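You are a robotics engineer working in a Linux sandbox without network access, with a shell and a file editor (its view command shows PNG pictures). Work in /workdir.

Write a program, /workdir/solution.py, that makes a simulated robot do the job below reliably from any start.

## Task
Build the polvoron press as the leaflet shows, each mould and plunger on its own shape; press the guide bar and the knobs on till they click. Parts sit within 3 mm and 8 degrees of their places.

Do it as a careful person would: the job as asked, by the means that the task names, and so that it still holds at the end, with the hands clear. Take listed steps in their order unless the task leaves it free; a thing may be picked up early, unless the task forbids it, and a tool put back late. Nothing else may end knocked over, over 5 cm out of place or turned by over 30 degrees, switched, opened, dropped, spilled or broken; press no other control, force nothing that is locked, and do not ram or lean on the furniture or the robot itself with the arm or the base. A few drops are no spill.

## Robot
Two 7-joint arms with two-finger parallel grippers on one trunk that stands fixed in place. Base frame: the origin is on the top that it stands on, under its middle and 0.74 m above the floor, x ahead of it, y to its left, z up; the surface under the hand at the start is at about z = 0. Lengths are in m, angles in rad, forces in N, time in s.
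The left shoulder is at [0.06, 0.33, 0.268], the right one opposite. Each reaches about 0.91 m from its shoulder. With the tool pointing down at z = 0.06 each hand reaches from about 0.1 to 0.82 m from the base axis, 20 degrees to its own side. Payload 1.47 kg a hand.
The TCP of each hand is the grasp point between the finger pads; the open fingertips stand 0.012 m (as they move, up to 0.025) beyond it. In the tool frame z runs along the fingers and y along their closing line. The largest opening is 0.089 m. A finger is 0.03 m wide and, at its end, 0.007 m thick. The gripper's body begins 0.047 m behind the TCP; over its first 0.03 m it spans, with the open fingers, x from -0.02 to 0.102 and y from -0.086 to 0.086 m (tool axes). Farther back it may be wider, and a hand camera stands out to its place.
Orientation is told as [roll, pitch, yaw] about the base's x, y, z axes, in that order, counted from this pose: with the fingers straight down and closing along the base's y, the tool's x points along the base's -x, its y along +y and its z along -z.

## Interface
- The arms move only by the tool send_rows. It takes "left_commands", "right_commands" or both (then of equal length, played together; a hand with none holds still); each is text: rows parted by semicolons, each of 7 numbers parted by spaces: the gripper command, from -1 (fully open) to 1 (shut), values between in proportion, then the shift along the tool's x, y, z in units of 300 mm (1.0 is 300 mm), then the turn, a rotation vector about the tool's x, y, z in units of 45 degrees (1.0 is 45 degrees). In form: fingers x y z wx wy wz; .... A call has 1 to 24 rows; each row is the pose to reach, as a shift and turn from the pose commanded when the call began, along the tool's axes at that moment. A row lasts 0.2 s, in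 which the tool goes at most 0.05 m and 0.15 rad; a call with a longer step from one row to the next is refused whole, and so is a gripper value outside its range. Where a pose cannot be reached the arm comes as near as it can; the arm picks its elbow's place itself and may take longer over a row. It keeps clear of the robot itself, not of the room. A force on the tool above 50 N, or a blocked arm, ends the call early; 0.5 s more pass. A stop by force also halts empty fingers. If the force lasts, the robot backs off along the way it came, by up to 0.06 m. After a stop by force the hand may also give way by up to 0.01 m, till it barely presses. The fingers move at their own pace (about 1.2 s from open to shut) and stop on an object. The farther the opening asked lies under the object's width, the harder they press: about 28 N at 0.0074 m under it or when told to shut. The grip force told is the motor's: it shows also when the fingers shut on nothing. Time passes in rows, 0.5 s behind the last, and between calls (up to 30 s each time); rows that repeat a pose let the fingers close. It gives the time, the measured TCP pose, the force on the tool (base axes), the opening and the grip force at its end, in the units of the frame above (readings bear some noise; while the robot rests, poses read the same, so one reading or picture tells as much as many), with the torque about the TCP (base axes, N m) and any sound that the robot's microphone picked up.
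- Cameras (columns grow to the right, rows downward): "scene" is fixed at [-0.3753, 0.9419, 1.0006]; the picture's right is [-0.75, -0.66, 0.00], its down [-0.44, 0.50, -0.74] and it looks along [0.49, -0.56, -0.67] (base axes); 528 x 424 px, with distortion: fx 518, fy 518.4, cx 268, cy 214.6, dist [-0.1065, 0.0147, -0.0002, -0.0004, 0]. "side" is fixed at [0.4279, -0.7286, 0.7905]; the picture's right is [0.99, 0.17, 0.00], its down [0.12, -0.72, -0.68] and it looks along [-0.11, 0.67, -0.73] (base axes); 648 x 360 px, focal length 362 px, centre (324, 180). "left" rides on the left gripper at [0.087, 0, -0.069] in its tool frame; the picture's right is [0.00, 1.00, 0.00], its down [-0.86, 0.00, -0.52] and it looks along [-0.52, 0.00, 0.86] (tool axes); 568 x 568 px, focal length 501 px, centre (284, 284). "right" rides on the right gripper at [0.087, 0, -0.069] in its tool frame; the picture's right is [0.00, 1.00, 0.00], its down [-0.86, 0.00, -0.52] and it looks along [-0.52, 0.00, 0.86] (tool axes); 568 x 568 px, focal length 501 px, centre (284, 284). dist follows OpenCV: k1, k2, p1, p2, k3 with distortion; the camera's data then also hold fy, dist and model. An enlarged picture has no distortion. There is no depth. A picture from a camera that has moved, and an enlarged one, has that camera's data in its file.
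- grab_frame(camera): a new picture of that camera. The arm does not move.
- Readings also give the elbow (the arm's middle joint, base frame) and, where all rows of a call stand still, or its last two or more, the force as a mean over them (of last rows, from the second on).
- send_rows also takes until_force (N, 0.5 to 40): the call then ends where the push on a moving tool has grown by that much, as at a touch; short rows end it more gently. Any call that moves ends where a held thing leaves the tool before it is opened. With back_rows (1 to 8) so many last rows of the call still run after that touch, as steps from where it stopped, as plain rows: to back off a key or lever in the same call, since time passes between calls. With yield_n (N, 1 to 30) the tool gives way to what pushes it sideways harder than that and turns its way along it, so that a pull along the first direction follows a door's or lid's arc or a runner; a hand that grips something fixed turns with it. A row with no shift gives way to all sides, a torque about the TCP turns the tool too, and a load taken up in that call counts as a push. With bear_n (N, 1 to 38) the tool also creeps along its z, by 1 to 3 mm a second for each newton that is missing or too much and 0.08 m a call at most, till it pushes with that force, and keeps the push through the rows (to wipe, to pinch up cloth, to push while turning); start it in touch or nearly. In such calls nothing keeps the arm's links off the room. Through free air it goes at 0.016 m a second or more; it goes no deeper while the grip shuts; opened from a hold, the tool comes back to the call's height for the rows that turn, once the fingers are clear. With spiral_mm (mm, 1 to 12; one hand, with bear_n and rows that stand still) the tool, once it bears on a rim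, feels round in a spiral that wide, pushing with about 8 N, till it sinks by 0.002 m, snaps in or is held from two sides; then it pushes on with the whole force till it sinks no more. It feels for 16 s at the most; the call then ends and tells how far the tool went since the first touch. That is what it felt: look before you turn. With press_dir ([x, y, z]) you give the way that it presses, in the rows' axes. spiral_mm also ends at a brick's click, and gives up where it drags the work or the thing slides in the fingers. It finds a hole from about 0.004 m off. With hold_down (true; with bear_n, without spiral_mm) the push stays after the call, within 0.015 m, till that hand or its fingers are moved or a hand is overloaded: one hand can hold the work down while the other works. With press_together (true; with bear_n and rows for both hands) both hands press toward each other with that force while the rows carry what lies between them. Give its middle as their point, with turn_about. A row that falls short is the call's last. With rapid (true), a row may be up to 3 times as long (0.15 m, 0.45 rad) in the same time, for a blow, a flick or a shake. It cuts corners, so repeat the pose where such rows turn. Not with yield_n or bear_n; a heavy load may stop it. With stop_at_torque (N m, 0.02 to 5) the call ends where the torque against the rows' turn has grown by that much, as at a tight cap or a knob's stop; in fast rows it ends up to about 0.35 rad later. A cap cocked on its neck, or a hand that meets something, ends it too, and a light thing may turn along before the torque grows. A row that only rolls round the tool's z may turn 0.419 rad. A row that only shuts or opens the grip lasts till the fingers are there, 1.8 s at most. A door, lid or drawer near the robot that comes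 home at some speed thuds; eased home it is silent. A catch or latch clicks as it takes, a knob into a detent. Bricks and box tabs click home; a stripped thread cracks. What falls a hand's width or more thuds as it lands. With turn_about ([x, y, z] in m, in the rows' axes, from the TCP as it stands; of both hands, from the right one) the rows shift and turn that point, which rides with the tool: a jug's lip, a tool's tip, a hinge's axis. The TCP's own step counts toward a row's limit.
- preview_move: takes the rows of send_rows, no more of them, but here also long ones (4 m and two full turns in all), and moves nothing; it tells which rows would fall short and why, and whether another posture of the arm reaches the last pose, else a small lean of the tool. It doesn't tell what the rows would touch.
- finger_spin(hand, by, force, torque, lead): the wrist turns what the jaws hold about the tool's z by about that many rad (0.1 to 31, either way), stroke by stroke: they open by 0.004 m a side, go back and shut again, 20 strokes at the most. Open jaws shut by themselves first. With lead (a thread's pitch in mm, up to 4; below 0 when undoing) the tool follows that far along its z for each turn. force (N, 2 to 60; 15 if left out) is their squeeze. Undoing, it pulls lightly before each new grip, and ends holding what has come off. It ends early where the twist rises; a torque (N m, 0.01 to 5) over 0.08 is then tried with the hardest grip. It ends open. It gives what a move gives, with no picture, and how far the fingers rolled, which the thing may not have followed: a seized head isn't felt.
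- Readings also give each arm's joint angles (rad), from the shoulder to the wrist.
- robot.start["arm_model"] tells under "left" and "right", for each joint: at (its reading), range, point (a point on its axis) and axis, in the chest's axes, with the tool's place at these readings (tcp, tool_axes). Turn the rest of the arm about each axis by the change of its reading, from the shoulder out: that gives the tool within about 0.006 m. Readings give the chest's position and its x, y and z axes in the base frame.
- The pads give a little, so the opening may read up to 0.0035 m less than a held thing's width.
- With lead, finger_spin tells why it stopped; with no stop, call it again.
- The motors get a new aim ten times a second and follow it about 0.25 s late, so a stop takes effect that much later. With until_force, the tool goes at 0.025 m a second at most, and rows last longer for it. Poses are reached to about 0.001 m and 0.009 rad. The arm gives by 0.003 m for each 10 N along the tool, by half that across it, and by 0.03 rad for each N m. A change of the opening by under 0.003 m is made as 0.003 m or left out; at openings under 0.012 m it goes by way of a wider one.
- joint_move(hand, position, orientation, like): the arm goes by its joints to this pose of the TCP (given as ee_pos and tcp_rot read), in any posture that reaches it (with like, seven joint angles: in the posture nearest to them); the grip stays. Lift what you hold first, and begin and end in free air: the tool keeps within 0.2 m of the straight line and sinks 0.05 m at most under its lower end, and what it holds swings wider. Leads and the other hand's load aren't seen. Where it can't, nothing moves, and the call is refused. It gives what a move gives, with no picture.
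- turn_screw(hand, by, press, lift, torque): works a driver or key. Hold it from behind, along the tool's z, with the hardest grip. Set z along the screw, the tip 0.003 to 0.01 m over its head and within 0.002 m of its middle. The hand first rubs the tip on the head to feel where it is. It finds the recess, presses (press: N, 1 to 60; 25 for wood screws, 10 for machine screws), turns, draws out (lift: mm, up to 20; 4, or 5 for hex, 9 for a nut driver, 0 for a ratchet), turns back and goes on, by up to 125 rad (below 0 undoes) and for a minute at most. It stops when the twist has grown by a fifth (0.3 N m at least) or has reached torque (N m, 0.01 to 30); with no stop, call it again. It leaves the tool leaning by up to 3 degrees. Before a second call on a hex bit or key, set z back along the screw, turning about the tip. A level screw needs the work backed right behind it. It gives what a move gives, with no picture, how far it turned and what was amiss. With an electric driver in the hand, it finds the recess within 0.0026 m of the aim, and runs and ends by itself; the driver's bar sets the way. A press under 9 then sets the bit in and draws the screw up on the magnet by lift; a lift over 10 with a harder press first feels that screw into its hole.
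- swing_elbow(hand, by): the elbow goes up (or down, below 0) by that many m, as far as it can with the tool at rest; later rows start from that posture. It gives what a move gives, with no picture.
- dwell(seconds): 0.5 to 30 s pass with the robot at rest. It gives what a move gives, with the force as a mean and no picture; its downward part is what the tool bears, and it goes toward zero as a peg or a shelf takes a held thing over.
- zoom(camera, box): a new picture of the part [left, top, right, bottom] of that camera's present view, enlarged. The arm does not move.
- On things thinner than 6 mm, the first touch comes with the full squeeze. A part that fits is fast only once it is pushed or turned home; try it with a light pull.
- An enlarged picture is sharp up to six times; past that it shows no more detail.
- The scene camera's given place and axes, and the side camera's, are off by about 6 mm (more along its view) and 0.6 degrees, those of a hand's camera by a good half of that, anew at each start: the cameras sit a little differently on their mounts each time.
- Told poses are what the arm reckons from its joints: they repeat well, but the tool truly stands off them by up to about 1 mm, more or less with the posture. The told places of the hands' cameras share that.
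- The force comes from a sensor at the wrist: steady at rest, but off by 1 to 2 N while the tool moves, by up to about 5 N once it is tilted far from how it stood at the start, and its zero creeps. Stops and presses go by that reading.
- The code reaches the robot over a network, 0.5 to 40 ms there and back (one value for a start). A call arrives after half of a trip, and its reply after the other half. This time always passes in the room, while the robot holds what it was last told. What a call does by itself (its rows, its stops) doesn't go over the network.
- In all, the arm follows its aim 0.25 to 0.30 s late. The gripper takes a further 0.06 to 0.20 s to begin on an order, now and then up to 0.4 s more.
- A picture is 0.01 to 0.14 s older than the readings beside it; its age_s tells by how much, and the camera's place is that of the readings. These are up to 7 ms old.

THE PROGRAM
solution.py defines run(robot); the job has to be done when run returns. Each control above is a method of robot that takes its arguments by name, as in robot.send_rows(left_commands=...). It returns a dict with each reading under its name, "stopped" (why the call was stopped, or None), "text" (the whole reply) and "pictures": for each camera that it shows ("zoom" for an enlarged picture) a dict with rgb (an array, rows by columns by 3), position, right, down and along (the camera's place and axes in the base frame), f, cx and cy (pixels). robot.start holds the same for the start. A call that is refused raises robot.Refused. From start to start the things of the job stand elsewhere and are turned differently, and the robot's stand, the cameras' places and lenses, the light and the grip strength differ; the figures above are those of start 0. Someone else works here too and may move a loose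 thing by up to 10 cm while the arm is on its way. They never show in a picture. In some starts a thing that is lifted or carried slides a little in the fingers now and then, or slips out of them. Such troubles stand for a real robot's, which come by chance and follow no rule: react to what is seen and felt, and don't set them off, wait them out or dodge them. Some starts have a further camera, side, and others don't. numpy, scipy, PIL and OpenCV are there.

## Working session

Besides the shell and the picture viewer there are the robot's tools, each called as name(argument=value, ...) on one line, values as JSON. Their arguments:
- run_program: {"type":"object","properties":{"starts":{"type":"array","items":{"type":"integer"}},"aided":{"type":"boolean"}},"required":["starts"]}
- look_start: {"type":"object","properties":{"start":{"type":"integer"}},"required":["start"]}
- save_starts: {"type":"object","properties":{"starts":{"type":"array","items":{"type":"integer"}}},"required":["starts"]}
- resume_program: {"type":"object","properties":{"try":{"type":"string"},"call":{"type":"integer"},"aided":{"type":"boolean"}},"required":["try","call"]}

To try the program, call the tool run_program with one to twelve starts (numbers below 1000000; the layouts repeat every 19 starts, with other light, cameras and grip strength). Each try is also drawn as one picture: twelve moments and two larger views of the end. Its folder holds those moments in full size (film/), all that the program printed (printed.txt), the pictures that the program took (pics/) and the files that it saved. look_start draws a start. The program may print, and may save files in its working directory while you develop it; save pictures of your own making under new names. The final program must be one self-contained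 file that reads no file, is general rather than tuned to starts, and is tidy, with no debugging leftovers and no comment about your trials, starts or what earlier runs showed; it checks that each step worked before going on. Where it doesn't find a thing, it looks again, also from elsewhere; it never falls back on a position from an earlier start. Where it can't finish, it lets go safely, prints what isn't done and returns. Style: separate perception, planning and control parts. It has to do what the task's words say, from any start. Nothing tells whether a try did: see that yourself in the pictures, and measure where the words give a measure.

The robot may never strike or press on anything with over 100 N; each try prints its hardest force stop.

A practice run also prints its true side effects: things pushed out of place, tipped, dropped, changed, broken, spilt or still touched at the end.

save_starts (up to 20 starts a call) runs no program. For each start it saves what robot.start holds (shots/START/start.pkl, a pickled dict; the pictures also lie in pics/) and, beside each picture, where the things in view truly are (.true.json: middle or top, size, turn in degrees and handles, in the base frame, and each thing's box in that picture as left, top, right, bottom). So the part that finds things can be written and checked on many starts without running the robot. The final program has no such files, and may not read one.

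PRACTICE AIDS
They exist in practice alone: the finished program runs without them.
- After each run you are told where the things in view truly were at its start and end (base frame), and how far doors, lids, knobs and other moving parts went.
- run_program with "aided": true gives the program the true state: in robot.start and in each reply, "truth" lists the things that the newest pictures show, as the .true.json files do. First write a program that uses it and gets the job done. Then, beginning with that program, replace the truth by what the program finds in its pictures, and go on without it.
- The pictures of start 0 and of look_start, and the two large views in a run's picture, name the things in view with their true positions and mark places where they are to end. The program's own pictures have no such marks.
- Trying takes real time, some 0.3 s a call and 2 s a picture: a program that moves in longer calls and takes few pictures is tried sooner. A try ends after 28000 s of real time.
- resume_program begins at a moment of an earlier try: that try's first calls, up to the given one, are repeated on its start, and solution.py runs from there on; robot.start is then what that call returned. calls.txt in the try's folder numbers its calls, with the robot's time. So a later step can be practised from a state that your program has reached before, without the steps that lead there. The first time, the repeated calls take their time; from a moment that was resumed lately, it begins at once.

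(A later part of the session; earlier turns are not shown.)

View /workdir/view/m_side_0.png

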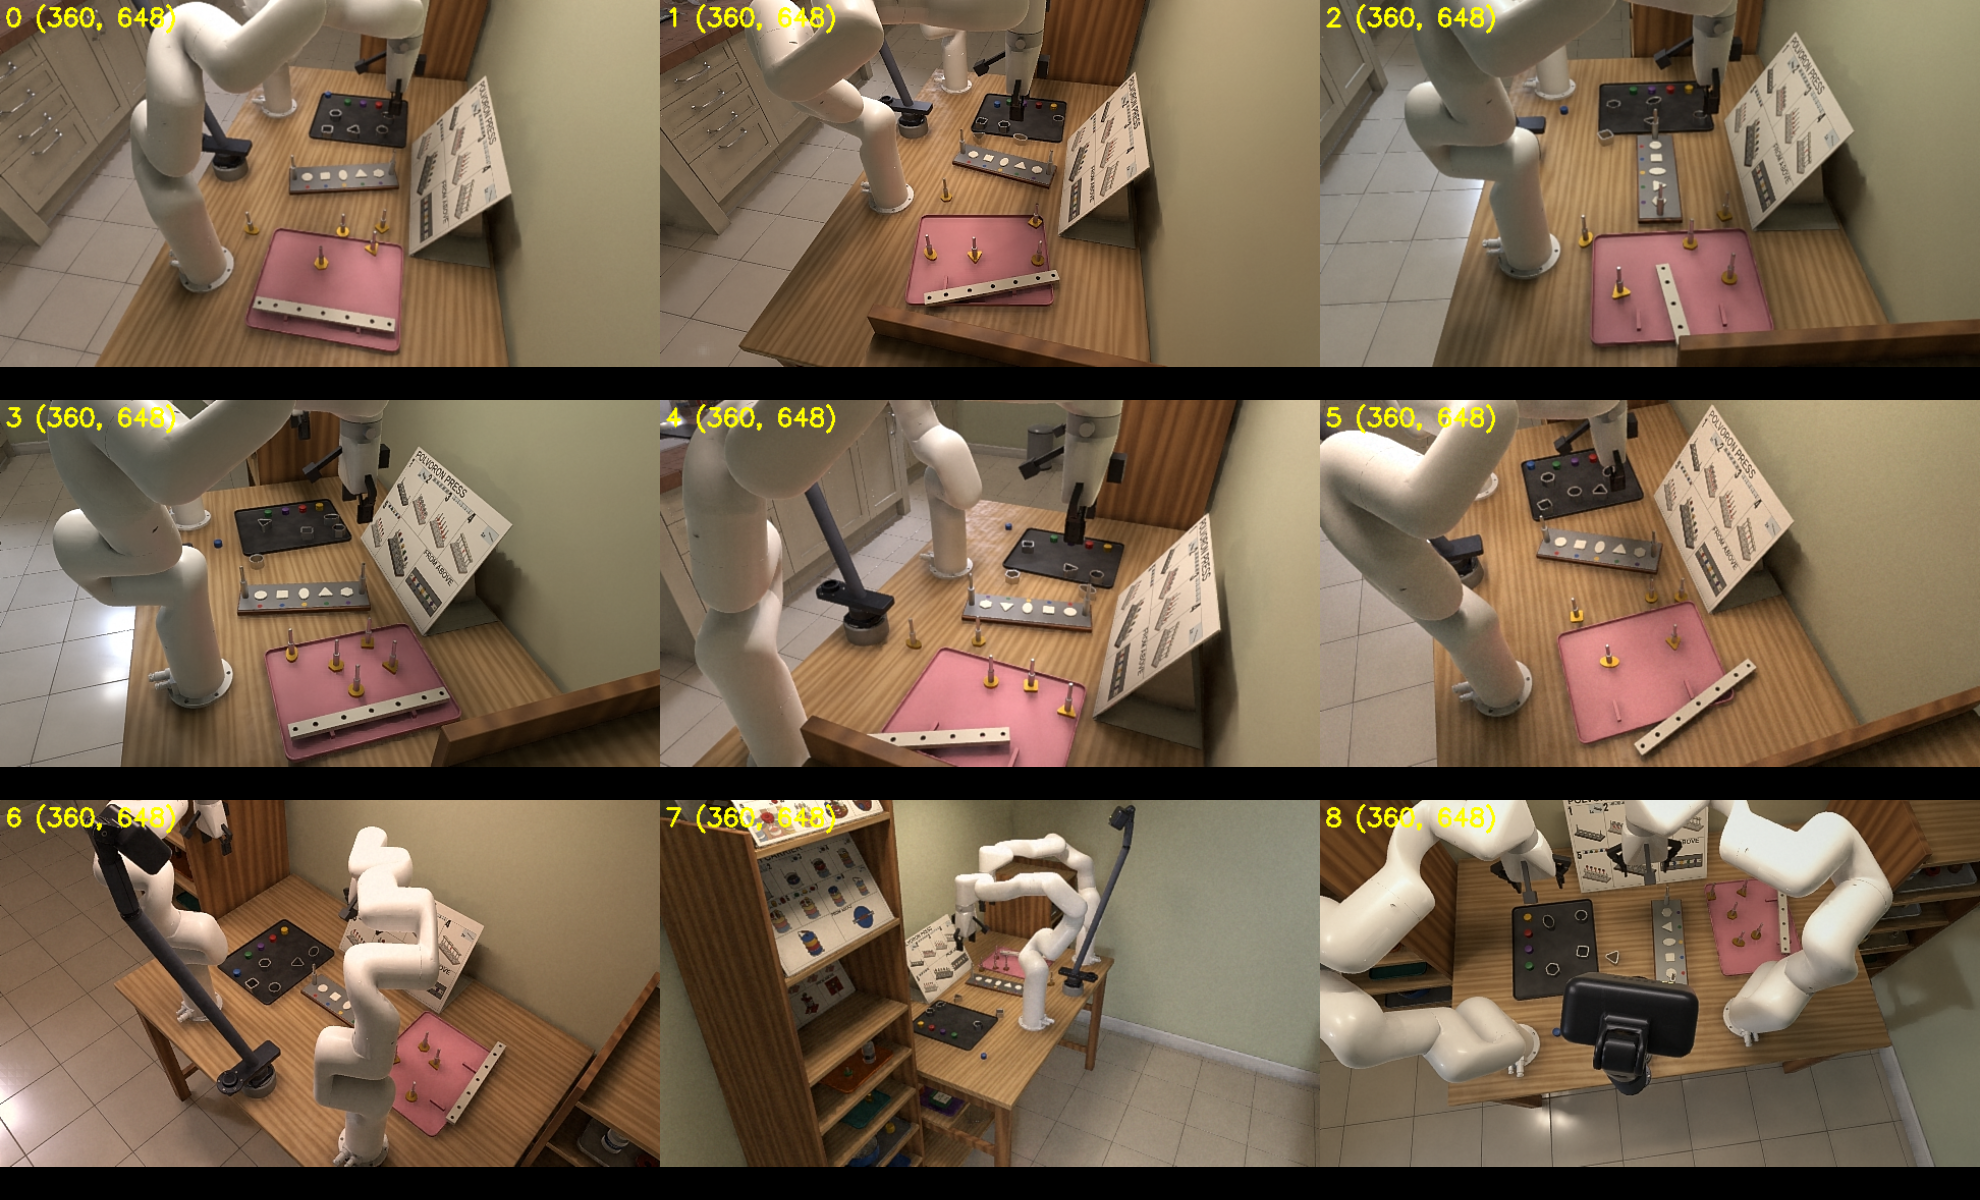

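View /workdir/view/m_right_0.png

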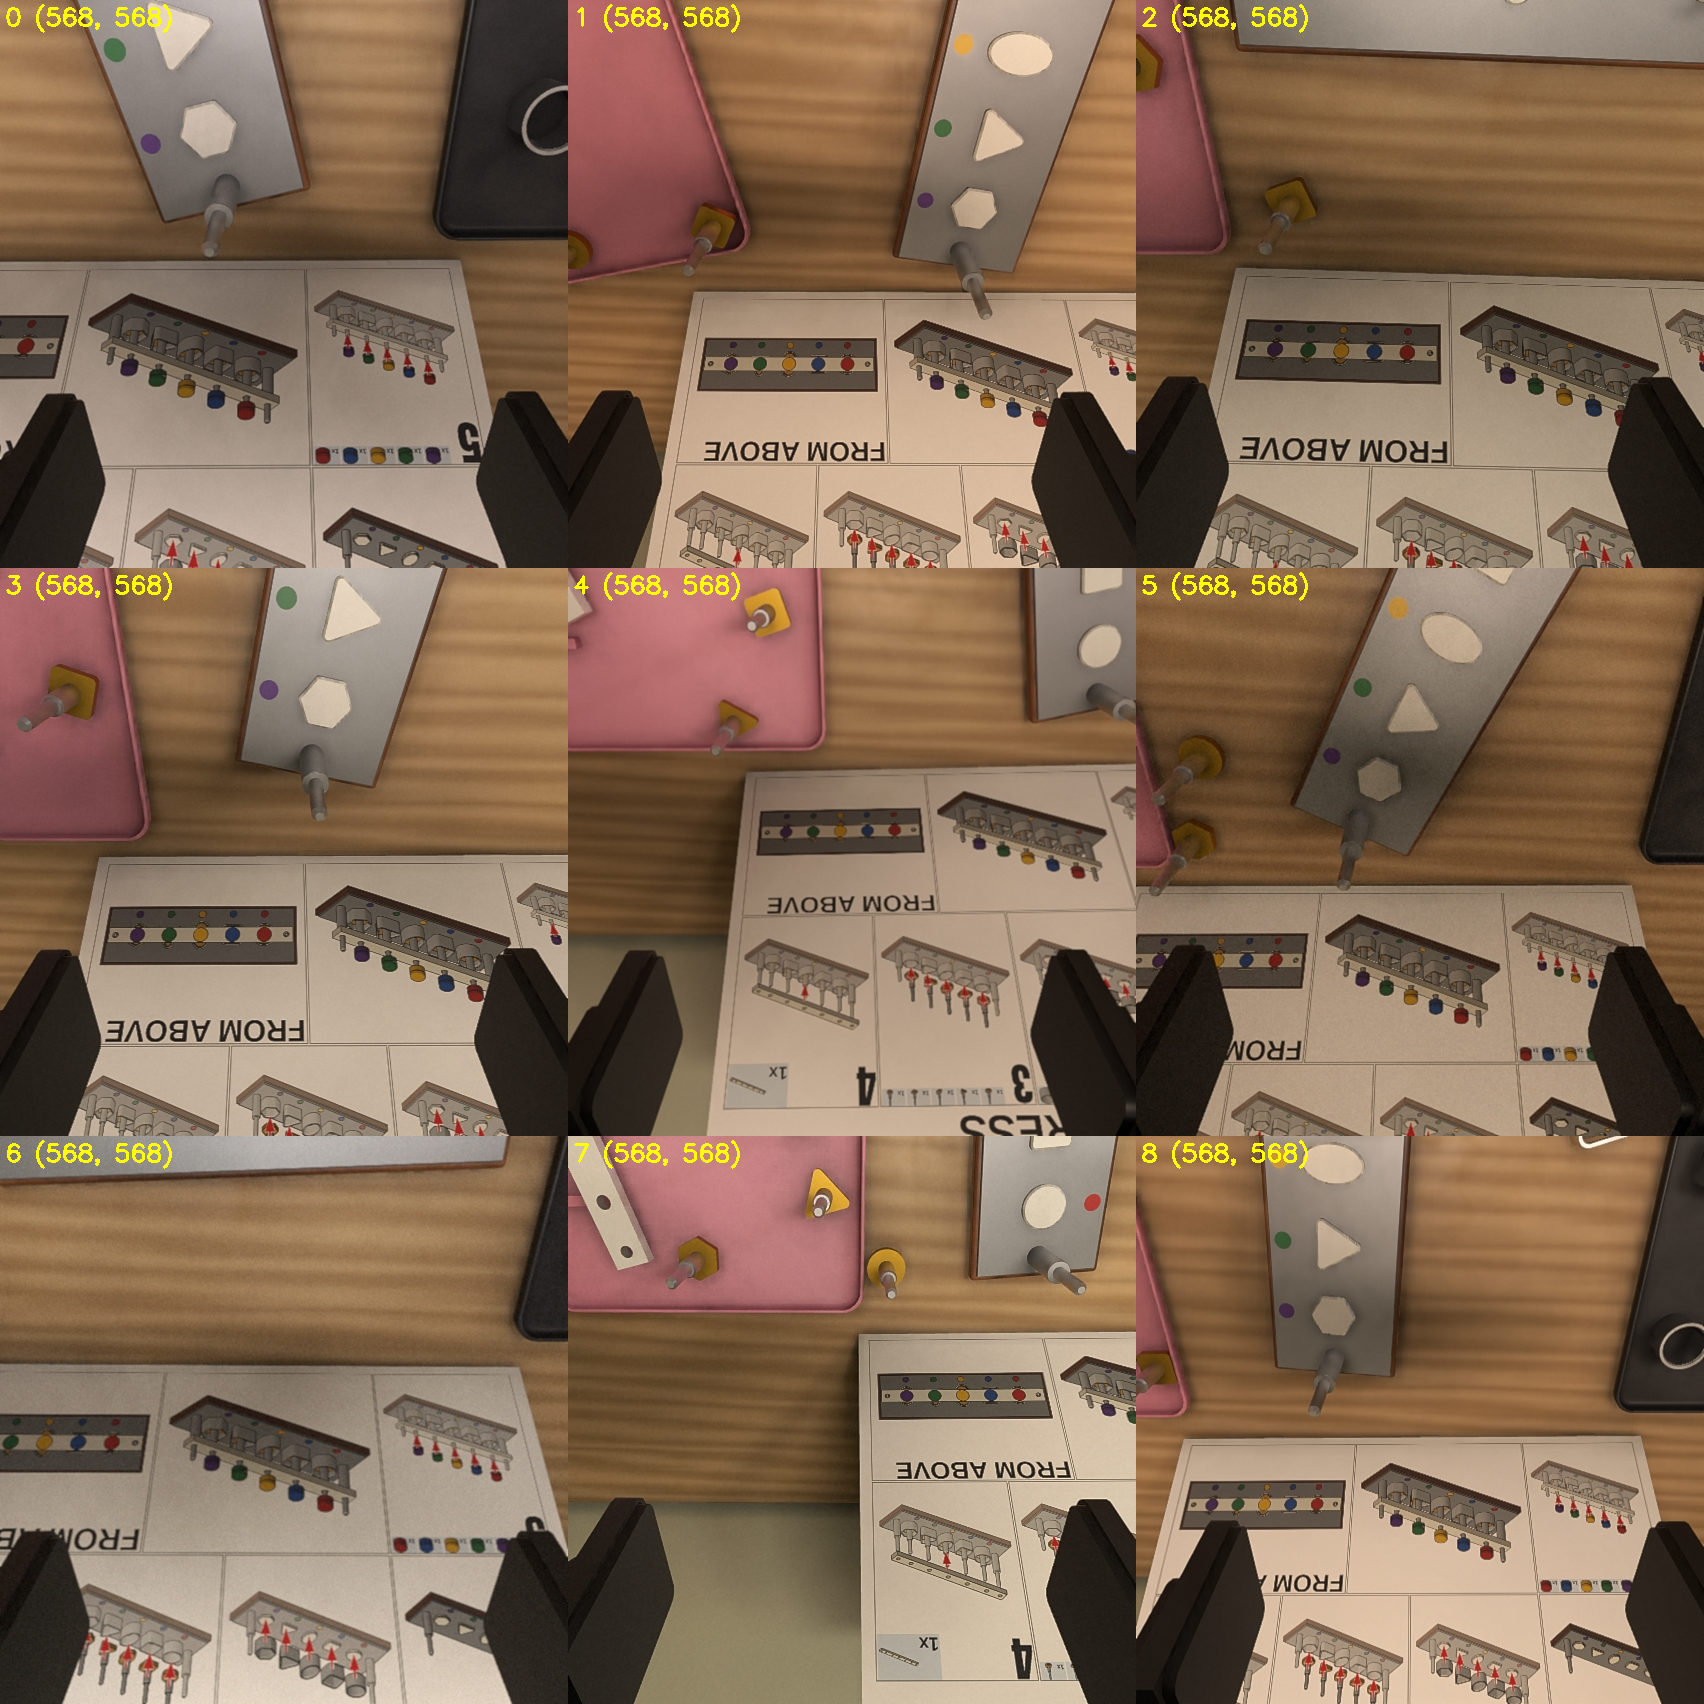

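```bash
cd /workdir; cat > devlib.py <<'E'
import numpy as np, pickle, time, cv2
from scipy.spatial.transform import Rotation as Rot
R0=np.diag([-1.,1.,-1.])
def rpy2R(r): return Rot.from_euler('xyz',r).as_matrix()@R0
def R2rpy(R): return Rot.from_matrix(R@R0.T).as_euler('xyz')
class Arm:
    def __init__(s,robot,side):
        s.r=robot;s.side=side;st=robot.start
        s.p=np.array(st[side+'_ee_pos'],float);s.R=rpy2R(st[side+'_tcp_rot']);s.g=-1.;s.last=st
    def rows(s,poses,g=None):
        out=[]
        for i,(p,R) in enumerate(poses):
            d=s.R.T@(p-s.p)/0.3; w=Rot.from_matrix(s.R.T@R).as_rotvec()/(np.pi/4)
            out.append(' '.join('%.5f'%v for v in [s.g,*d,*w]))
        return ';'.join(out)
    def go(s,p,R=None,step=0.045,rstep=0.14,hold=0,**kw):
        p=np.array(p,float); R=s.R if R is None else R
        w=Rot.from_matrix(s.R.T@R).as_rotvec()
        n=max(1,int(np.ceil(max(np.linalg.norm(p-s.p)/step,np.linalg.norm(w)/rstep))))
        poses=[(s.p+(p-s.p)*i/n,s.R@Rot.from_rotvec(w*i/n).as_matrix()) for i in range(1,n+1)]+[(p,R)]*hold
        for k in range(0,len(poses),24):
            ch=poses[k:k+24]
            s.last=s.r.send_rows(**{s.side+'_commands':s.rows(ch)},**kw)
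            if s.last['stopped']:
                print('stopped',s.last['stopped']); s.p=np.array(s.last[s.side+'_ee_pos']);s.R=rpy2R(s.last[s.side+'_tcp_rot']);return s.last
            s.p,s.R=ch[-1]
        return s.last
    def grip(s,w):
        s.g=float(np.clip(1-2*w/0.0887,-1,1)); return s.go(s.p)
def savepic(name,pic,extra=None):
    cv2.imwrite(name+'.png',np.ascontiguousarray(pic['rgb'][:,:,::-1]))
    d={k:np.array(v) for k,v in pic.items()}; d['extra']=extra
    pickle.dump(d,open(name+'.pkl','wb'))
E
cat > solution.py <<'E'
import sys; sys.path.insert(0,'/workdir')
from devlib import *
import os
def run(robot):
    print(os.getcwd(), [a for a in dir(robot) if not a.startswith('_')])
    L=Arm(robot,'left');Rr=Arm(robot,'right')
    t=time.time()
    r=Rr.go([0.42,-0.05,0.33],rpy2R([0,-0.45,0]))
    print(time.time()-t,list(r),list(r['pictures']));print(r['text'])
    t=time.time()
    r=robot.grab_frame(camera='right');print(time.time()-t,list(r),r['text'])
    savepic('leaf',r['pictures']['right'])
    for i,b in enumerate([[0,0,284,284],[284,0,568,284],[0,200,284,484],[284,200,568,484]]):
        t=time.time()
        r=robot.zoom(camera='right',box=b);print(time.time()-t,r['text'])
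        savepic('leaf%d'%i,r['pictures']['zoom'])
        print({k:(v if k!='rgb' else v.shape) for k,v in r['pictures']['zoom'].items()})
    r=robot.preview_move(right_commands='-1 0.1 0 0 0 0 0;-1 -2 0 0 0 0 0');print(r)
    print(r.keys())
    print(robot.start.get('truth'))
E
```

```text
(no output)
```

run_program(starts=[0], aided=true)

```text
start 0: the program ran to its end; ended at 2 s after 7 calls; force stops 0; side effects: none; picture: runs/002_start0/film.png
truly, at the start (base frame, m): press bed middle [0.337, 0.013, 0.055], turned 14.0 degrees; round mould middle [0.433, 0.235, 0.016], turned -144.0 degrees; round plunger middle [0.364, -0.173, 0.039], turned -155.0 degrees; square mould middle [0.256, 0.207, 0.016], turned -175.0 degrees; square plunger middle [0.463, -0.141, 0.039], turned -43.0 degrees; oval mould middle [0.447, 0.314, 0.016], turned 64.0 degrees; oval plunger middle [0.13, -0.206, 0.039], turned 77.0 degrees; triangular mould middle [0.344, 0.225, 0.016], turned -13.0 degrees; triangular plunger middle [0.44, -0.214, 0.043], turned 87.0 degrees; six-sided mould middle [0.269, 0.298, 0.016], turned 40.0 degrees; six-sided plunger middle [0.327, -0.275, 0.043], turned -12.0 degrees; red knob middle [0.411, 0.388, 0.014], turned -90.0 degrees; blue knob middle [0.221, 0.424, 0.014], turned -46.0 degrees; yellow knob middle [0.467, 0.388, 0.014], turned -90.0 degrees; green knob middle [0.299, 0.388, 0.014], turned -90.0 degrees; purple knob middle [0.355, 0.388, 0.014], turned -90.0 degrees
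truly, at the end (base frame, m): press bed middle [0.337, 0.013, 0.055], turned 14.0 degrees; round mould middle [0.433, 0.235, 0.016], turned -144.0 degrees; round plunger middle [0.364, -0.173, 0.039], turned -155.0 degrees; square mould middle [0.256, 0.207, 0.016], turned -175.0 degrees; square plunger middle [0.463, -0.141, 0.039], turned -43.0 degrees; oval mould middle [0.447, 0.314, 0.016], turned 64.0 degrees; oval plunger middle [0.13, -0.206, 0.039], turned 77.0 degrees; triangular mould middle [0.344, 0.225, 0.016], turned -13.0 degrees; triangular plunger middle [0.44, -0.214, 0.043], turned 87.0 degrees; six-sided mould middle [0.269, 0.298, 0.016], turned 40.0 degrees; six-sided plunger middle [0.327, -0.275, 0.043], turned -12.0 degrees; red knob middle [0.411, 0.388, 0.014], turned -90.0 degrees; blue knob middle [0.221, 0.424, 0.014], turned -46.0 degrees; yellow knob middle [0.467, 0.388, 0.014], turned -90.0 degrees; green knob middle [0.299, 0.388, 0.014], turned -90.0 degrees; purple knob middle [0.355, 0.388, 0.014], turned -90.0 degrees
ize': [0.024, 0.024, 0.019], 'yaw': -90.0, 'tilt': 0, 'foot_top_z': [0.004, 0.023]}], 'pictures': {}}
dict_keys(['stopped', 'text', 'right hand would fall short', 'truth', 'pictures'])
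[{'name': 'press bed', 'centre': [0.337, 0.013, 0.055], 'size': [0.314, 0.1, 0.109], 'yaw': 14.0, 'tilt': 0, 'foot_top_z': [0.0, 0.109]}, {'name': 'round mould', 'centre': [0.433, 0.235, 0.016], 'size': [0.038, 0.038, 0.024], 'yaw': -144.0, 'tilt': 0, 'foot_top_z': [0.004, 0.028]}, {'name': 'round plunger', 'centre': [0.364, -0.173, 0.039], 'size': [0.031, 0.031, 0.078], 'yaw': -155.0, 'tilt': 0, 'foot_top_z': [0.0, 0.078]}, {'name': 'square mould', 'centre': [0.256, 0.207, 0.016], 'size': [0.035, 0.035, 0.024], 'yaw': -175.0, 'tilt': 0, 'foot_top_z': [0.004, 0.028]}, {'name': 'square plunger', 'centre': [0.463, -0.141, 0.039], 'size': [0.028, 0.028, 0.078], 'yaw': -43.0, 'tilt': 0, 'foot_top_z': [0.0, 0.078]}, {'name': 'oval mould', 'centre': [0.447, 0.314, 0.016], 'size': [0.032, 0.048, 0.024], 'yaw': 64.0, 'tilt': 0, 'foot_top_z': [0.004, 0.028]}, {'name': 'oval plunger', 'centre': [0.13, -0.206, 0.039], 'size': [0.025, 0.041, 0.078], 'yaw': 77.0, 'tilt': 0, 'foot_top_z': [0.0, 0.078]}, {'name': 'triangular mould', 'centre': [0.344, 0.225, 0.016], 'size': [0.042, 0.038, 0.024], 'yaw': -13.0, 'tilt': 0, 'foot_top_z': [0.004, 0.028]}, {'name': 'triangular plunger', 'centre': [0.44, -0.214, 0.043], 'size': [0.035, 0.031, 0.078], 'yaw': 87.0, 'tilt': 0, 'foot_top_z': [0.004, 0.082]}, {'name': 'six-sided mould', 'centre': [0.269, 0.298, 0.016], 'size': [0.037, 0.041, 0.024], 'yaw': 40.0, 'tilt': 0, 'foot_top_z': [0.004, 0.028]}, {'name': 'six-sided plunger', 'centre': [0.327, -0.275, 0.043], 'size': [0.03, 0.034, 0.078], 'yaw': -12.0, 'tilt': 0, 'foot_top_z': [0.004, 0.082]}, {'name': 'red knob', 'centre': [0.411, 0.388, 0.014], 'size': [0.024, 0.024, 0.019], 'yaw': -90.0, 'tilt': 0, 'foot_top_z': [0.004, 0.023]}, {'name': 'blue knob', 'centre': [0.221, 0.424, 0.014], 'size':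 [0.024, 0.024, 0.019], 'yaw': -46.0, 'tilt': 0, 'foot_top_z': [0.004, 0.023]}, {'name': 'yellow knob', 'centre': [0.467, 0.388, 0.014], 'size': [0.024, 0.024, 0.019], 'yaw': -90.0, 'tilt': 0, 'foot_top_z': [0.004, 0.023]}, {'name': 'green knob', 'centre': [0.299, 0.388, 0.014], 'size': [0.024, 0.024, 0.019], 'yaw': -90.0, 'tilt': 0, 'foot_top_z': [0.004, 0.023]}, {'name': 'purple knob', 'centre': [0.355, 0.388, 0.014], 'size': [0.024, 0.024, 0.019], 'yaw': -90.0, 'tilt': 0, 'foot_top_z': [0.004, 0.023]}]
```

```bash
cd /workdir; ls -R runs/002_start0 | head -60; cut -c1-900 runs/002_start0/printed.txt | head -70; cat runs/002_start0/calls.txt
```

```text
runs/002_start0:
calls.txt
film
film.png
leaf.pkl
leaf.png
leaf0.pkl
leaf0.png
leaf1.pkl
leaf1.png
leaf2.pkl
leaf2.png
leaf3.pkl
leaf3.png
pics
printed.txt
solution.py

runs/002_start0/film:
00_0s.png
01_0s.png
02_0s.png
03_0s.png
04_0s.png
05_0s.png
06_2s.png
07_2s.png
08_2s.png
09_2s.png
10_2s.png
11_2s.png

runs/002_start0/pics:
000_left.json
000_left.png
000_right.json
000_right.png
000_scene.json
000_scene.png
000_side.json
000_side.png
002_right.json
002_right.png
003_zoom.json
003_zoom.png
004_zoom.json
004_zoom.png
005_zoom.json
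005_zoom.png
006_zoom.json
006_zoom.png
/workdir/runs/002_start0 ['Refused', 'start']
1.1063296794891357 ['stopped', 'text', 'time_s', 'left_ee_pos', 'left_tcp_rot', 'left_force', 'left_ft_torque', 'left_width', 'left_grasp_force', 'left_joint angles', 'left_elbow', 'right_ee_pos', 'right_tcp_rot', 'right_force', 'right_ft_torque', 'right_width', 'right_grasp_force', 'right_joint angles', 'right_elbow', "right joints allow a turn about the tool's z of", 'chest position', 'chest axes', 'truth', 'pictures'] []
time_s: 1.4
left_ee_pos: [0.3644, 0.5269, 0.3223]
left_tcp_rot: [0.0, 0.0, 0.0]
left_force: [0.0, 0.2, 0.2]
left_ft_torque: [-0.03, 0.01, 0.0]
left_width: 0.0887
left_grasp_force: 0.0
left_joint angles: [-0.894, -0.41, 0.258, 2.157, 0.105, 1.386, 2.468]
left_elbow: [0.0261, 0.2669, 0.5571]
right_ee_pos: [0.4201, -0.0511, 0.3298]
right_tcp_rot: [0.0, -0.454, 0.005]
right_force: [0.2, 0.1, -0.4]
right_ft_torque: [0.01, 0.01, 0.0]
right_width: 0.0887
right_grasp_force: 0.0
right_joint angles: [0.719, -0.337, 0.063, 2.213, -0.358, 0.96, -2.203]
right_elbow: [0.0221, -0.3591, 0.5621]
right joints allow a turn about the tool's z of: [6.109, -0.873]
chest position: [-0.0, 0.0001, 0.2679]
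chest axes: [[1.0, -0.0001, 0.0], [0.0001, 1.0, 0.0], [0.0, 0.0, 1.0]]
0.5287692546844482 ['stopped', 'text', 'taken', 'truth', 'pictures'] taken
0.3836836814880371 2.00 times; it has an f, cx and cy of its own
{'position': array([ 0.3117, -0.0519,  0.3555]), 'right': array([-0.0056,  1.    ,  0.0012]), 'down': array([0.5424, 0.002 , 0.8401]), 'along': array([ 0.8401,  0.0054, -0.5424]), 'f': 1002.9, 'cx': 568.0, 'cy': 568.0, 'age_s': 0.044, 'rgb': (568, 568, 3)}
0.37571024894714355 2.00 times; it has an f, cx and cy of its own
{'position': array([ 0.3117, -0.0519,  0.3553]), 'right': array([-5.3e-03,  1.0e+00,  3.0e-04]), 'down': array([0.5433, 0.0026, 0.8395]), 'along': array([ 0.8395,  0.0047, -0.5433]), 'f': 1002.9, 'cx': 0.0, 'cy': 568.0, 'age_s': 0.027, 'rgb': (568, 568, 3)}
0.3729896545410156 2.00 times; it has an f, cx and cy of its own
{'position': array([ 0.3117, -0.0517,  0.355 ]), 'right': array([-5.7e-03,  1.0e+00, -3.0e-04]), 'down': array([0.5443, 0.0034, 0.8388]), 'along': array([ 0.8388,  0.0046, -0.5443]), 'f': 1002.9, 'cx': 568.0, 'cy': 168.0, 'age_s': 0.021, 'rgb': (568, 568, 3)}
0.4311835765838623 2.00 times; it has an f, cx and cy of its own
{'position': array([ 0.3117, -0.0515,  0.3551]), 'right': array([-5.4e-03,  1.0e+00, -2.0e-04]), 'down': array([0.5444, 0.0032, 0.8388]), 'along': array([ 0.8388,  0.0044, -0.5444]), 'f': 1002.9, 'cx': 0.0, 'cy': 168.0, 'age_s': 0.024, 'rgb': (568, 568, 3)}
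{'stopped': None, 'text': 'right hand would fall short: row 2 (row 2: the arm is stretched; short by 0.3 m and 0.0 rad; no clear posture reaches the last pose from here)', 'right hand would fall short': 'row 2 (row 2: the arm is stretched; short by 0.3 m and 0.0 rad; no clear posture reaches the last pose from here)', 'truth': [{'name': 'press bed', 'centre': [0.337, 0.013, 0.055], 'size': [0.314, 0.1, 0.109], 'yaw': 14.0, 'tilt': 0, 'foot_top_z': [0.0, 0.109]}, {'name': 'round mould', 'centre': [0.433, 0.235, 0.016], 'size': [0.038, 0.038, 0.024], 'yaw': -144.0, 'tilt': 0, 'foot_top_z': [0.004, 0.028]}, {'name': 'round plunger', 'centre': [0.364, -0.173, 0.039], 'size': [0.031, 0.031, 0.078], 'yaw': -155.0, 'tilt': 0, 'foot_top_z': [0.0, 0.078]}, {'name': 'square mould', 'centre': [0.256, 0.207, 0.016], 'size': [0.035, 0.035, 0.024], 'yaw': -175.0, 'tilt': 0, 'foot_top_z': [0.004, 0.028
dict_keys(['stopped', 'text', 'right hand would fall short', 'truth', 'pictures'])
[{'name': 'press bed', 'centre': [0.337, 0.013, 0.055], 'size': [0.314, 0.1, 0.109], 'yaw': 14.0, 'tilt': 0, 'foot_top_z': [0.0, 0.109]}, {'name': 'round mould', 'centre': [0.433, 0.235, 0.016], 'size': [0.038, 0.038, 0.024], 'yaw': -144.0, 'tilt': 0, 'foot_top_z': [0.004, 0.028]}, {'name': 'round plunger', 'centre': [0.364, -0.173, 0.039], 'size': [0.031, 0.031, 0.078], 'yaw': -155.0, 'tilt': 0, 'foot_top_z': [0.0, 0.078]}, {'name': 'square mould', 'centre': [0.256, 0.207, 0.016], 'size': [0.035, 0.035, 0.024], 'yaw': -175.0, 'tilt': 0, 'foot_top_z': [0.004, 0.028]}, {'name': 'square plunger', 'centre': [0.463, -0.141, 0.039], 'size': [0.028, 0.028, 0.078], 'yaw': -43.0, 'tilt': 0, 'foot_top_z': [0.0, 0.078]}, {'name': 'oval mould', 'centre': [0.447, 0.314, 0.016], 'size': [0.032, 0.048, 0.024], 'yaw': 64.0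, 'tilt': 0, 'foot_top_z': [0.004, 0.028]}, {'name': 'oval plunger', 'centre': [0
1 1.4 s send_rows
2 1.4 s grab_frame
3 1.5 s zoom
4 1.5 s zoom
5 1.6 s zoom
6 1.7 s zoom
7 1.7 s preview_move
```

```bash
cd /workdir; python3 -c "
import cv2,numpy as np
a=[cv2.imread(f'runs/002_start0/leaf{i}.png') for i in range(4)]
m=np.vstack([np.hstack(a[:2]),np.hstack(a[2:])])[::-1,::-1]
cv2.imwrite('view/a.png',m)"
```

```text
(no output)
```

View /workdir/view/a.png

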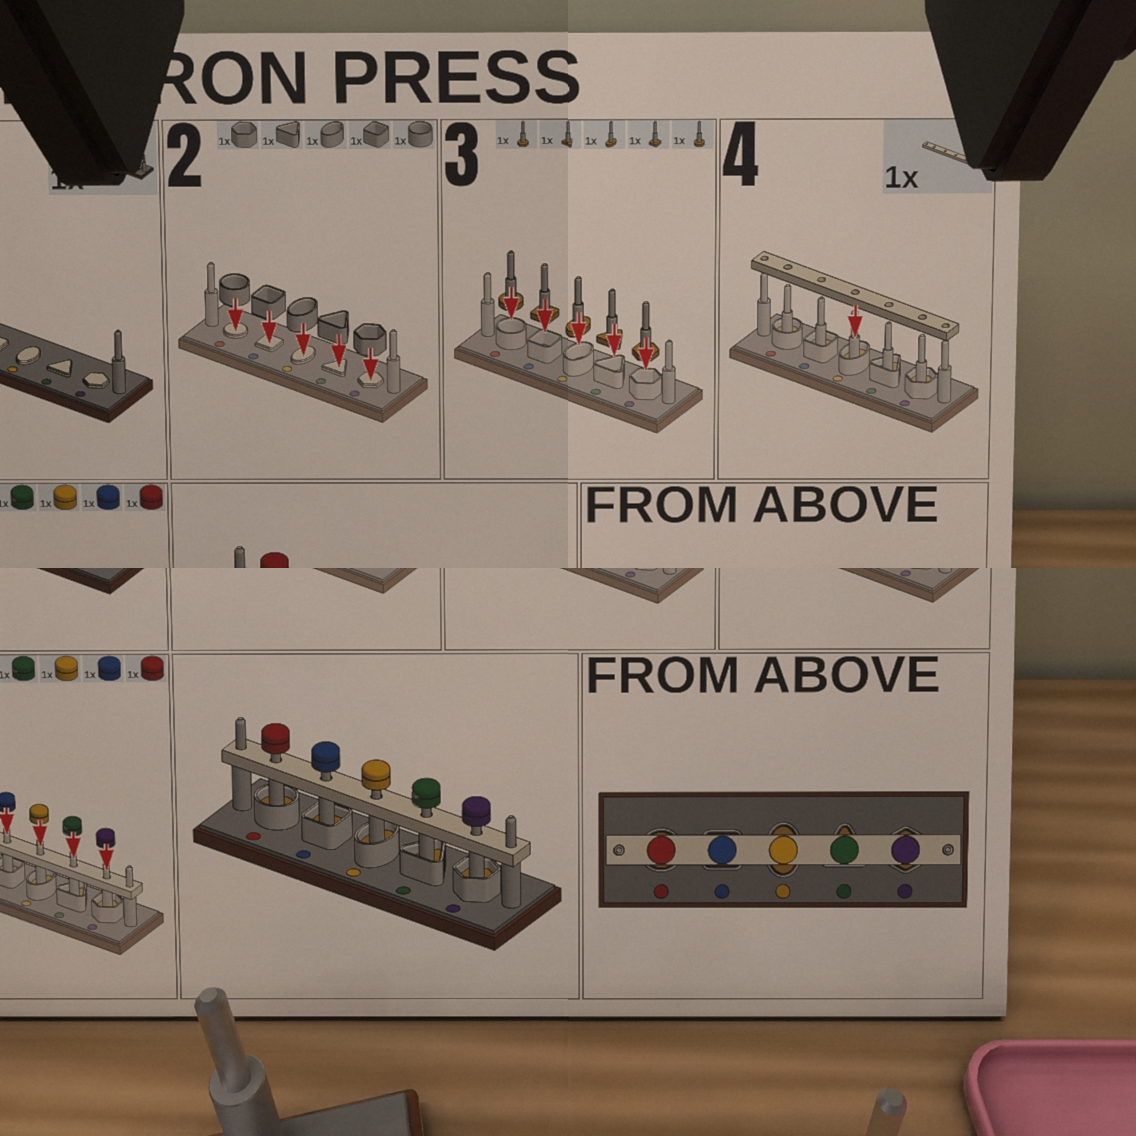

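```bash
cd /workdir; cat >> devlib.py <<'E'
CAM_T=np.array([0.087,0,-0.069]); A=np.arcsin(0.517)
CAM_R=np.array([[0,1,0],[-np.cos(A),0,-np.sin(A)],[-np.sin(A),0,np.cos(A)]]).T
def toolR(yaw,pitch=0.): return Rot.from_euler('z',yaw).as_matrix()@Rot.from_euler('y',pitch).as_matrix()@R0
def view_pose(target,dist,yaw,pitch):
    R=toolR(yaw,pitch); c=np.array(target)-dist*(R@CAM_R[:,2]); return c-R@CAM_T,R
def proj(pic,P):
    d=np.atleast_2d(P)-pic['position']; z=d@pic['along']
    return np.c_[pic['f']*(d@pic['right'])/z+pic['cx'],pic['f']*(d@pic['down'])/z+pic['cy']]
def shot(arm,name,zooms=()):
    rd=arm.r.dwell(seconds=0.5)
    pic=arm.r.grab_frame(camera=arm.side)['pictures'][arm.side]
    ex={k:rd[arm.side+'_'+k] for k in('ee_pos','tcp_rot','joint angles','width')}; ex['side']=arm.side
    savepic(name,pic,ex)
    print(name,'err mm',np.round((np.array(ex['ee_pos'])-arm.p)*1000,1),np.round(Rot.from_matrix(rpy2R(ex['tcp_rot'])@arm.R.T).as_rotvec(),4),ex['joint angles'])
    for i,(P,h) in enumerate(zooms):
        u=proj(pic,P)[0]; u=np.clip(u,h,568-h)
        savepic(f'{name}_z{i}',arm.r.zoom(camera=arm.side,box=[int(u[0])-h,int(u[1])-h,int(u[0])+h,int(u[1])+h])['pictures']['zoom'],ex)
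    return pic
E
cat > solution.py <<'E'
import sys; sys.path.insert(0,'/workdir')
from devlib import *
def run(robot):
    T={t['name']:t for t in robot.start['truth']}
    L=Arm(robot,'left');Rr=Arm(robot,'right')
    b=np.array([0.337,0.013,0.012]); y=np.radians(14); ex=np.array([np.cos(y),np.sin(y),0])
    Rr.go([0.35,0.0,0.28])
    k=0
    for yaw,pitch,dist in [(0,0.54,0.36),(0.8,0.3,0.36),(1.8,0.54,0.36),(1.8,0.0,0.38),(2.8,0.4,0.36),(1.8,0.3,0.3),(0,0.1,0.38),(-0.6,0.4,0.36)]:
        p,R=view_pose(b,dist,yaw,pitch); Rr.go(p,R)
        zs=[(b+ex*d,55) for d in (-0.104,-0.052,0,0.052,0.104)] if k in(0,2,3,5) else []
        if k in (3,): zs+=[(b+ex*d+[0,0,0.05],70) for d in(-0.14,0.14)]
        shot(Rr,f'bedR{k}',zs);k+=1
    Rr.go([0.35,-0.2,0.28],toolR(0))
    for n in ['round','square','oval','triangular','six-sided']:
        c=np.array(T[n+' plunger']['centre'])
        for j,(yaw,pitch,dist) in enumerate([(0,0.54,0.22),(0,-0.1,0.27)] if n!='oval' else [(0.5,0.54,0.25)]):
            p,R=view_pose(c,dist,yaw,pitch); Rr.go(p,R); shot(Rr,f'pl_{n}{j}',[(c,55 if j==0 else 70)])
    c=np.array([0.35,-0.44,0.02])
    for j,(yaw,pitch,dist) in enumerate([(0,0.54,0.36),(1.2,0.2,0.36)]):
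        p,R=view_pose(c,dist,yaw,pitch); Rr.go(p,R); shot(Rr,f'bar{j}',[(c+[d,0,0],95) for d in(-0.1,0,0.1)])
    Rr.go([0.35,-0.35,0.28],toolR(0))
    L.go([0.35,0.3,0.28])
    for n in ['round mould','square mould','oval mould','triangular mould','six-sided mould','red knob']:
        c=np.array(T[n]['centre'])
        for j,(yaw,pitch,dist) in enumerate([(0,0.54,0.22),(0,-0.1,0.22)]):
            p,R=view_pose(c,dist,yaw,pitch); L.go(p,R); shot(L,f'mo_{n.split()[0]}{j}',[(c,70)])
    L.go([0.35,0.2,0.28],toolR(0))
    k=0
    for yaw,pitch,dist in [(0,0.54,0.36),(-0.8,0.3,0.36),(-1.4,0.54,0.36),(-1.4,0.0,0.38),(-2.6,0.4,0.36),(-1.4,0.3,0.3),(0,0.1,0.38),(0.6,0.4,0.36)]:
        p,R=view_pose(b,dist,yaw,pitch); L.go(p,R)
        shot(L,f'bedL{k}');k+=1
E
```

```text
(no output)
```

run_program(starts=[0], aided=true)

```text
start 0: the program ran to its end; ended at 121 s after 171 calls; force stops 0; side effects: none; picture: runs/003_start0/film.png
truly, at the start (base frame, m): press bed middle [0.337, 0.013, 0.055], turned 14.0 degrees; round mould middle [0.433, 0.235, 0.016], turned -144.0 degrees; round plunger middle [0.364, -0.173, 0.039], turned -155.0 degrees; square mould middle [0.256, 0.207, 0.016], turned -175.0 degrees; square plunger middle [0.463, -0.141, 0.039], turned -43.0 degrees; oval mould middle [0.447, 0.314, 0.016], turned 64.0 degrees; oval plunger middle [0.13, -0.206, 0.039], turned 77.0 degrees; triangular mould middle [0.344, 0.225, 0.016], turned -13.0 degrees; triangular plunger middle [0.44, -0.214, 0.043], turned 87.0 degrees; six-sided mould middle [0.269, 0.298, 0.016], turned 40.0 degrees; six-sided plunger middle [0.327, -0.275, 0.043], turned -12.0 degrees; red knob middle [0.411, 0.388, 0.014], turned -90.0 degrees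; blue knob middle [0.221, 0.424, 0.014], turned -46.0 degrees; yellow knob middle [0.467, 0.388, 0.014], turned -90.0 degrees; green knob middle [0.299, 0.388, 0.014], turned -90.0 degrees; purple knob middle [0.355, 0.388, 0.014], turned -90.0 degrees
truly, at the end (base frame, m): press bed middle [0.337, 0.013, 0.055], turned 14.0 degrees; round mould middle [0.433, 0.235, 0.016], turned -144.0 degrees; round plunger middle [0.364, -0.173, 0.039], turned -155.0 degrees; square mould middle [0.256, 0.207, 0.016], turned -175.0 degrees; square plunger middle [0.463, -0.141, 0.039], turned -43.0 degrees; oval mould middle [0.447, 0.314, 0.016], turned 64.0 degrees; oval plunger middle [0.13, -0.206, 0.039], turned 77.0 degrees; triangular mould middle [0.344, 0.225, 0.016], turned -13.0 degrees; triangular plunger middle [0.44, -0.214, 0.043], turned 87.0 degrees; six-sided mould middle [0.269, 0.298, 0.016], turned 40.0 degrees; six-sided plunger middle [0.327, -0.275, 0.043], turned -12.0 degrees; red knob middle [0.411, 0.388, 0.014], turned -90.0 degrees; blue knob middle [0.221, 0.424, 0.014], turned -46.0 degrees; yellow knob middle [0.467, 0.388, 0.014], turned -90.0 degrees; green knob middle [0.299, 0.388, 0.014], turned -90.0 degrees; purple knob middle [0.355, 0.388, 0.014], turned -90.0 degrees
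8, 1.566, 2.646, 3.049, -0.127, 1.553, -1.707]
bar0 err mm [-204.9  183.3  -88.9] [ 0.0332 -0.2393 -1.0174] [-2.658, 1.566, 2.646, 3.049, -0.127, 1.553, -1.707]
bar1 err mm [-149.   229.6  -86.9] [ 0.152   0.2057 -2.189 ] [-2.658, 1.566, 2.646, 3.049, -0.127, 1.553, -1.707]
mo_round0 err mm [ 0.5 -0.1  0.5] [-0.0026 -0.002  -0.0015] [-2.093, -0.67, 2.063, 1.782, 0.531, 1.625, 2.908]
mo_round1 err mm [ 0.8 -0.1  0.1] [-0.     0.     0.004] [-0.883, -0.789, 1.164, 2.634, 0.878, 0.977, 2.773]
mo_square0 err mm [ 0.3  0.  -0.3] [-0.0017 -0.002   0.003 ] [-1.122, -0.675, 1.354, 2.419, 0.639, 1.571, 2.897]
mo_square1 err mm [ 8.7 -0.1  0. ] [ 0.0021  0.074  -0.0029] [-0.257, -1.417, 0.916, 2.965, 0.904, 1.499, 3.019]
mo_oval0 err mm [  7.9   0.1 -19.1] [-0.0034  0.071   0.0042] [-2.269, -0.911, 1.981, 1.642, 0.613, 1.752, 2.676]
mo_oval1 err mm [  8.2   0.1 -13.6] [0.0009 0.074  0.0021] [-1.253, -0.728, 1.276, 2.562, 0.857, 1.004, 2.541]
mo_triangular0 err mm [  8.2   0.5 -11.3] [-0.0001  0.074   0.004 ] [-1.766, -0.7, 1.815, 2.046, 0.602, 1.646, 2.843]
mo_triangular1 err mm [ 8.5  0.1 -6.3] [-0.0001  0.074   0.002 ] [-0.66, -1.072, 1.059, 2.794, 0.942, 1.236, 2.798]
mo_six-sided0 err mm [ 8.8 -0.2 -6.7] [0.0023 0.071  0.0034] [-1.471, -0.555, 1.482, 2.379, 0.443, 1.511, 2.773]
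mo_six-sided1 err mm [13.9 -0.3 -1.4] [0.001 0.11  0.   ] [-0.559, -1.33, 0.775, 3.019, 0.752, 1.428, 2.67]
mo_red0 err mm [ 11.7  -0.2 -26.3] [ 0.0018  0.113  -0.0031] [-2.395, -0.798, 2.075, 1.766, 0.436, 1.634, 2.616]
mo_red1 err mm [ 12.8  -0.2 -17.7] [0.    0.114 0.   ] [-1.246, -0.552, 1.093, 2.648, 0.635, 0.892, 2.478]
bedL0 err mm [ 27.9  -0.  -18.2] [-0.0039  0.111  -0.0022] [-1.812, -1.332, 1.237, 1.306, 1.363, 2.599, 3.06]
bedL1 err mm [ 28.1   0.4 -11.6] [-0.0051  0.1146  0.0015] [-1.414, -1.442, 1.056, 1.646, 1.08, 2.372, 2.145]
bedL2 err mm [ 27.9  -0.1 -14.1] [0.0017 0.1105 0.0028] [-1.487, -1.408, 1.176, 1.225, 0.97, 2.316, 1.78]
bedL3 err mm [ 28.4  -0.3 -11.6] [-0.0022  0.1133 -0.001 ] [-1.218, -1.431, 0.956, 2.147, 1.038, 2.091, 1.347]
bedL4 err mm [ 23.3  36.1 -14. ] [-0.1077  0.1715  0.4017] [-1.639, -2.018, 0.471, 1.962, 1.449, 2.583, 0.593]
bedL5 err mm [  9.6  27.6 -13.2] [-0.1087  0.1709  0.3967] [-1.436, -1.733, 0.969, 1.892, 1.29, 2.459, 1.791]
bedL6 err mm [ 46.8  14.6 -20.6] [-0.1087  0.1944  0.0286] [-1.456, -1.728, 0.764, 1.99, 1.389, 2.681, 2.862]
bedL7 err mm [-10.3  13.8 -21.9] [-0.0848 -0.0174 -0.3612] [-1.557, -1.684, 0.843, 1.925, 1.475, 2.716, 3.061]
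```

```bash
cd /workdir; head -24 runs/003_start0/printed.txt
```

```text
bedR0 err mm [-0.2 -0.5  0.3] [ 0.0017 -0.001   0.002 ] [0.63, 0.309, 0.03, 1.539, 0.314, 1.726, -2.506]
bedR1 err mm [ 0.   0.1 -0.4] [-0.    -0.     0.001] [0.719, 0.052, 0.168, 1.829, 0.017, 1.562, -3.058]
bedR2 err mm [-0.6 -2.2 -0.1] [ 0.0117 -0.0019 -0.0415] [0.33, 1.414, 2.089, 1.414, -1.438, 2.632, -3.06]
bedR3 err mm [-6.5 -3.8 -1.2] [ 0.0132 -0.0043 -0.039 ] [-0.216, 1.885, 2.536, 2.107, -1.342, 2.538, -3.06]
bedR4 err mm [  19.1 -105.8   -3.6] [ 0.3133  0.2573 -0.9702] [-0.023, 1.965, 2.677, 2.089, -1.436, 2.719, -3.06]
bedR5 err mm [  4.5 -81.4  -1.7] [ 0.313   0.2601 -0.9691] [-0.559, 1.878, 2.196, 2.145, -1.169, 2.086, -2.306]
bedR6 err mm [ 56.5 -44.6  23.7] [ 0.3082  0.2583 -0.9702] [-0.819, 1.499, 2.197, 2.306, -0.956, 1.499, -0.536]
bedR7 err mm [  16.4 -107.    -5.1] [ 0.3139  0.2606 -0.9649] [-1.272, 1.756, 2.019, 2.548, -1.019, 1.234, -0.248]
pl_round0 err mm [-197.7  -35.3   20.1] [ 0.1764  0.0104 -0.997 ] [-2.559, 1.204, 2.47, 3.033, 0.024, 1.262, -1.873]
pl_round1 err mm [-151.7   47.7   29.6] [ 0.1754  0.0138 -0.999 ] [-1.752, 1.072, 3.056, 2.841, -0.187, 1.279, -0.742]
pl_square0 err mm [-216.4 -133.1   15.7] [ 0.1757  0.0129 -0.9981] [-2.046, 1.548, 1.895, 2.709, -0.651, 1.478, -1.489]
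pl_square1 err mm [-169.8  -50.1   24.9] [ 0.1772  0.0128 -0.9988] [-1.812, 1.262, 2.709, 2.859, -0.506, 1.41, -0.911]
pl_oval0 err mm [-102.1  166.    39.2] [ 0.1772  0.0148 -1.0036] [-1.18, 1.042, 2.447, 2.878, -0.188, 0.801, -1.133]
pl_triangular0 err mm [-266.9  -80.2    7. ] [ 0.1742  0.0135 -0.999 ] [-2.702, 1.18, 2.229, 2.92, -0.208, 1.44, -2.047]
pl_triangular1 err mm [-187.4  -43.2  -10.9] [ 0.3496  0.3318 -0.9632] [-2.655, 1.566, 2.662, 3.047, -0.126, 1.55, -1.7]
pl_six-sided0 err mm [-182.5   18.3   28.1] [ 0.0332 -0.2393 -1.0174] [-2.658, 1.566, 2.646, 3.049, -0.127, 1.553, -1.707]
pl_six-sided1 err mm [-75.6  18.3 -11.9] [ 0.3525  0.3446 -0.9581] [-2.658, 1.566, 2.646, 3.049, -0.127, 1.553, -1.707]
bar0 err mm [-204.9  183.3  -88.9] [ 0.0332 -0.2393 -1.0174] [-2.658, 1.566, 2.646, 3.049, -0.127, 1.553, -1.707]
bar1 err mm [-149.   229.6  -86.9] [ 0.152   0.2057 -2.189 ] [-2.658, 1.566, 2.646, 3.049, -0.127, 1.553, -1.707]
mo_round0 err mm [ 0.5 -0.1  0.5] [-0.0026 -0.002  -0.0015] [-2.093, -0.67, 2.063, 1.782, 0.531, 1.625, 2.908]
mo_round1 err mm [ 0.8 -0.1  0.1] [-0.     0.     0.004] [-0.883, -0.789, 1.164, 2.634, 0.878, 0.977, 2.773]
mo_square0 err mm [ 0.3  0.  -0.3] [-0.0017 -0.002   0.003 ] [-1.122, -0.675, 1.354, 2.419, 0.639, 1.571, 2.897]
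mo_square1 err mm [ 8.7 -0.1  0. ] [ 0.0021  0.074  -0.0029] [-0.257, -1.417, 0.916, 2.965, 0.904, 1.499, 3.019]
mo_oval0 err mm [  7.9   0.1 -19.1] [-0.0034  0.071   0.0042] [-2.269, -0.911, 1.981, 1.642, 0.613, 1.752, 2.676]
```

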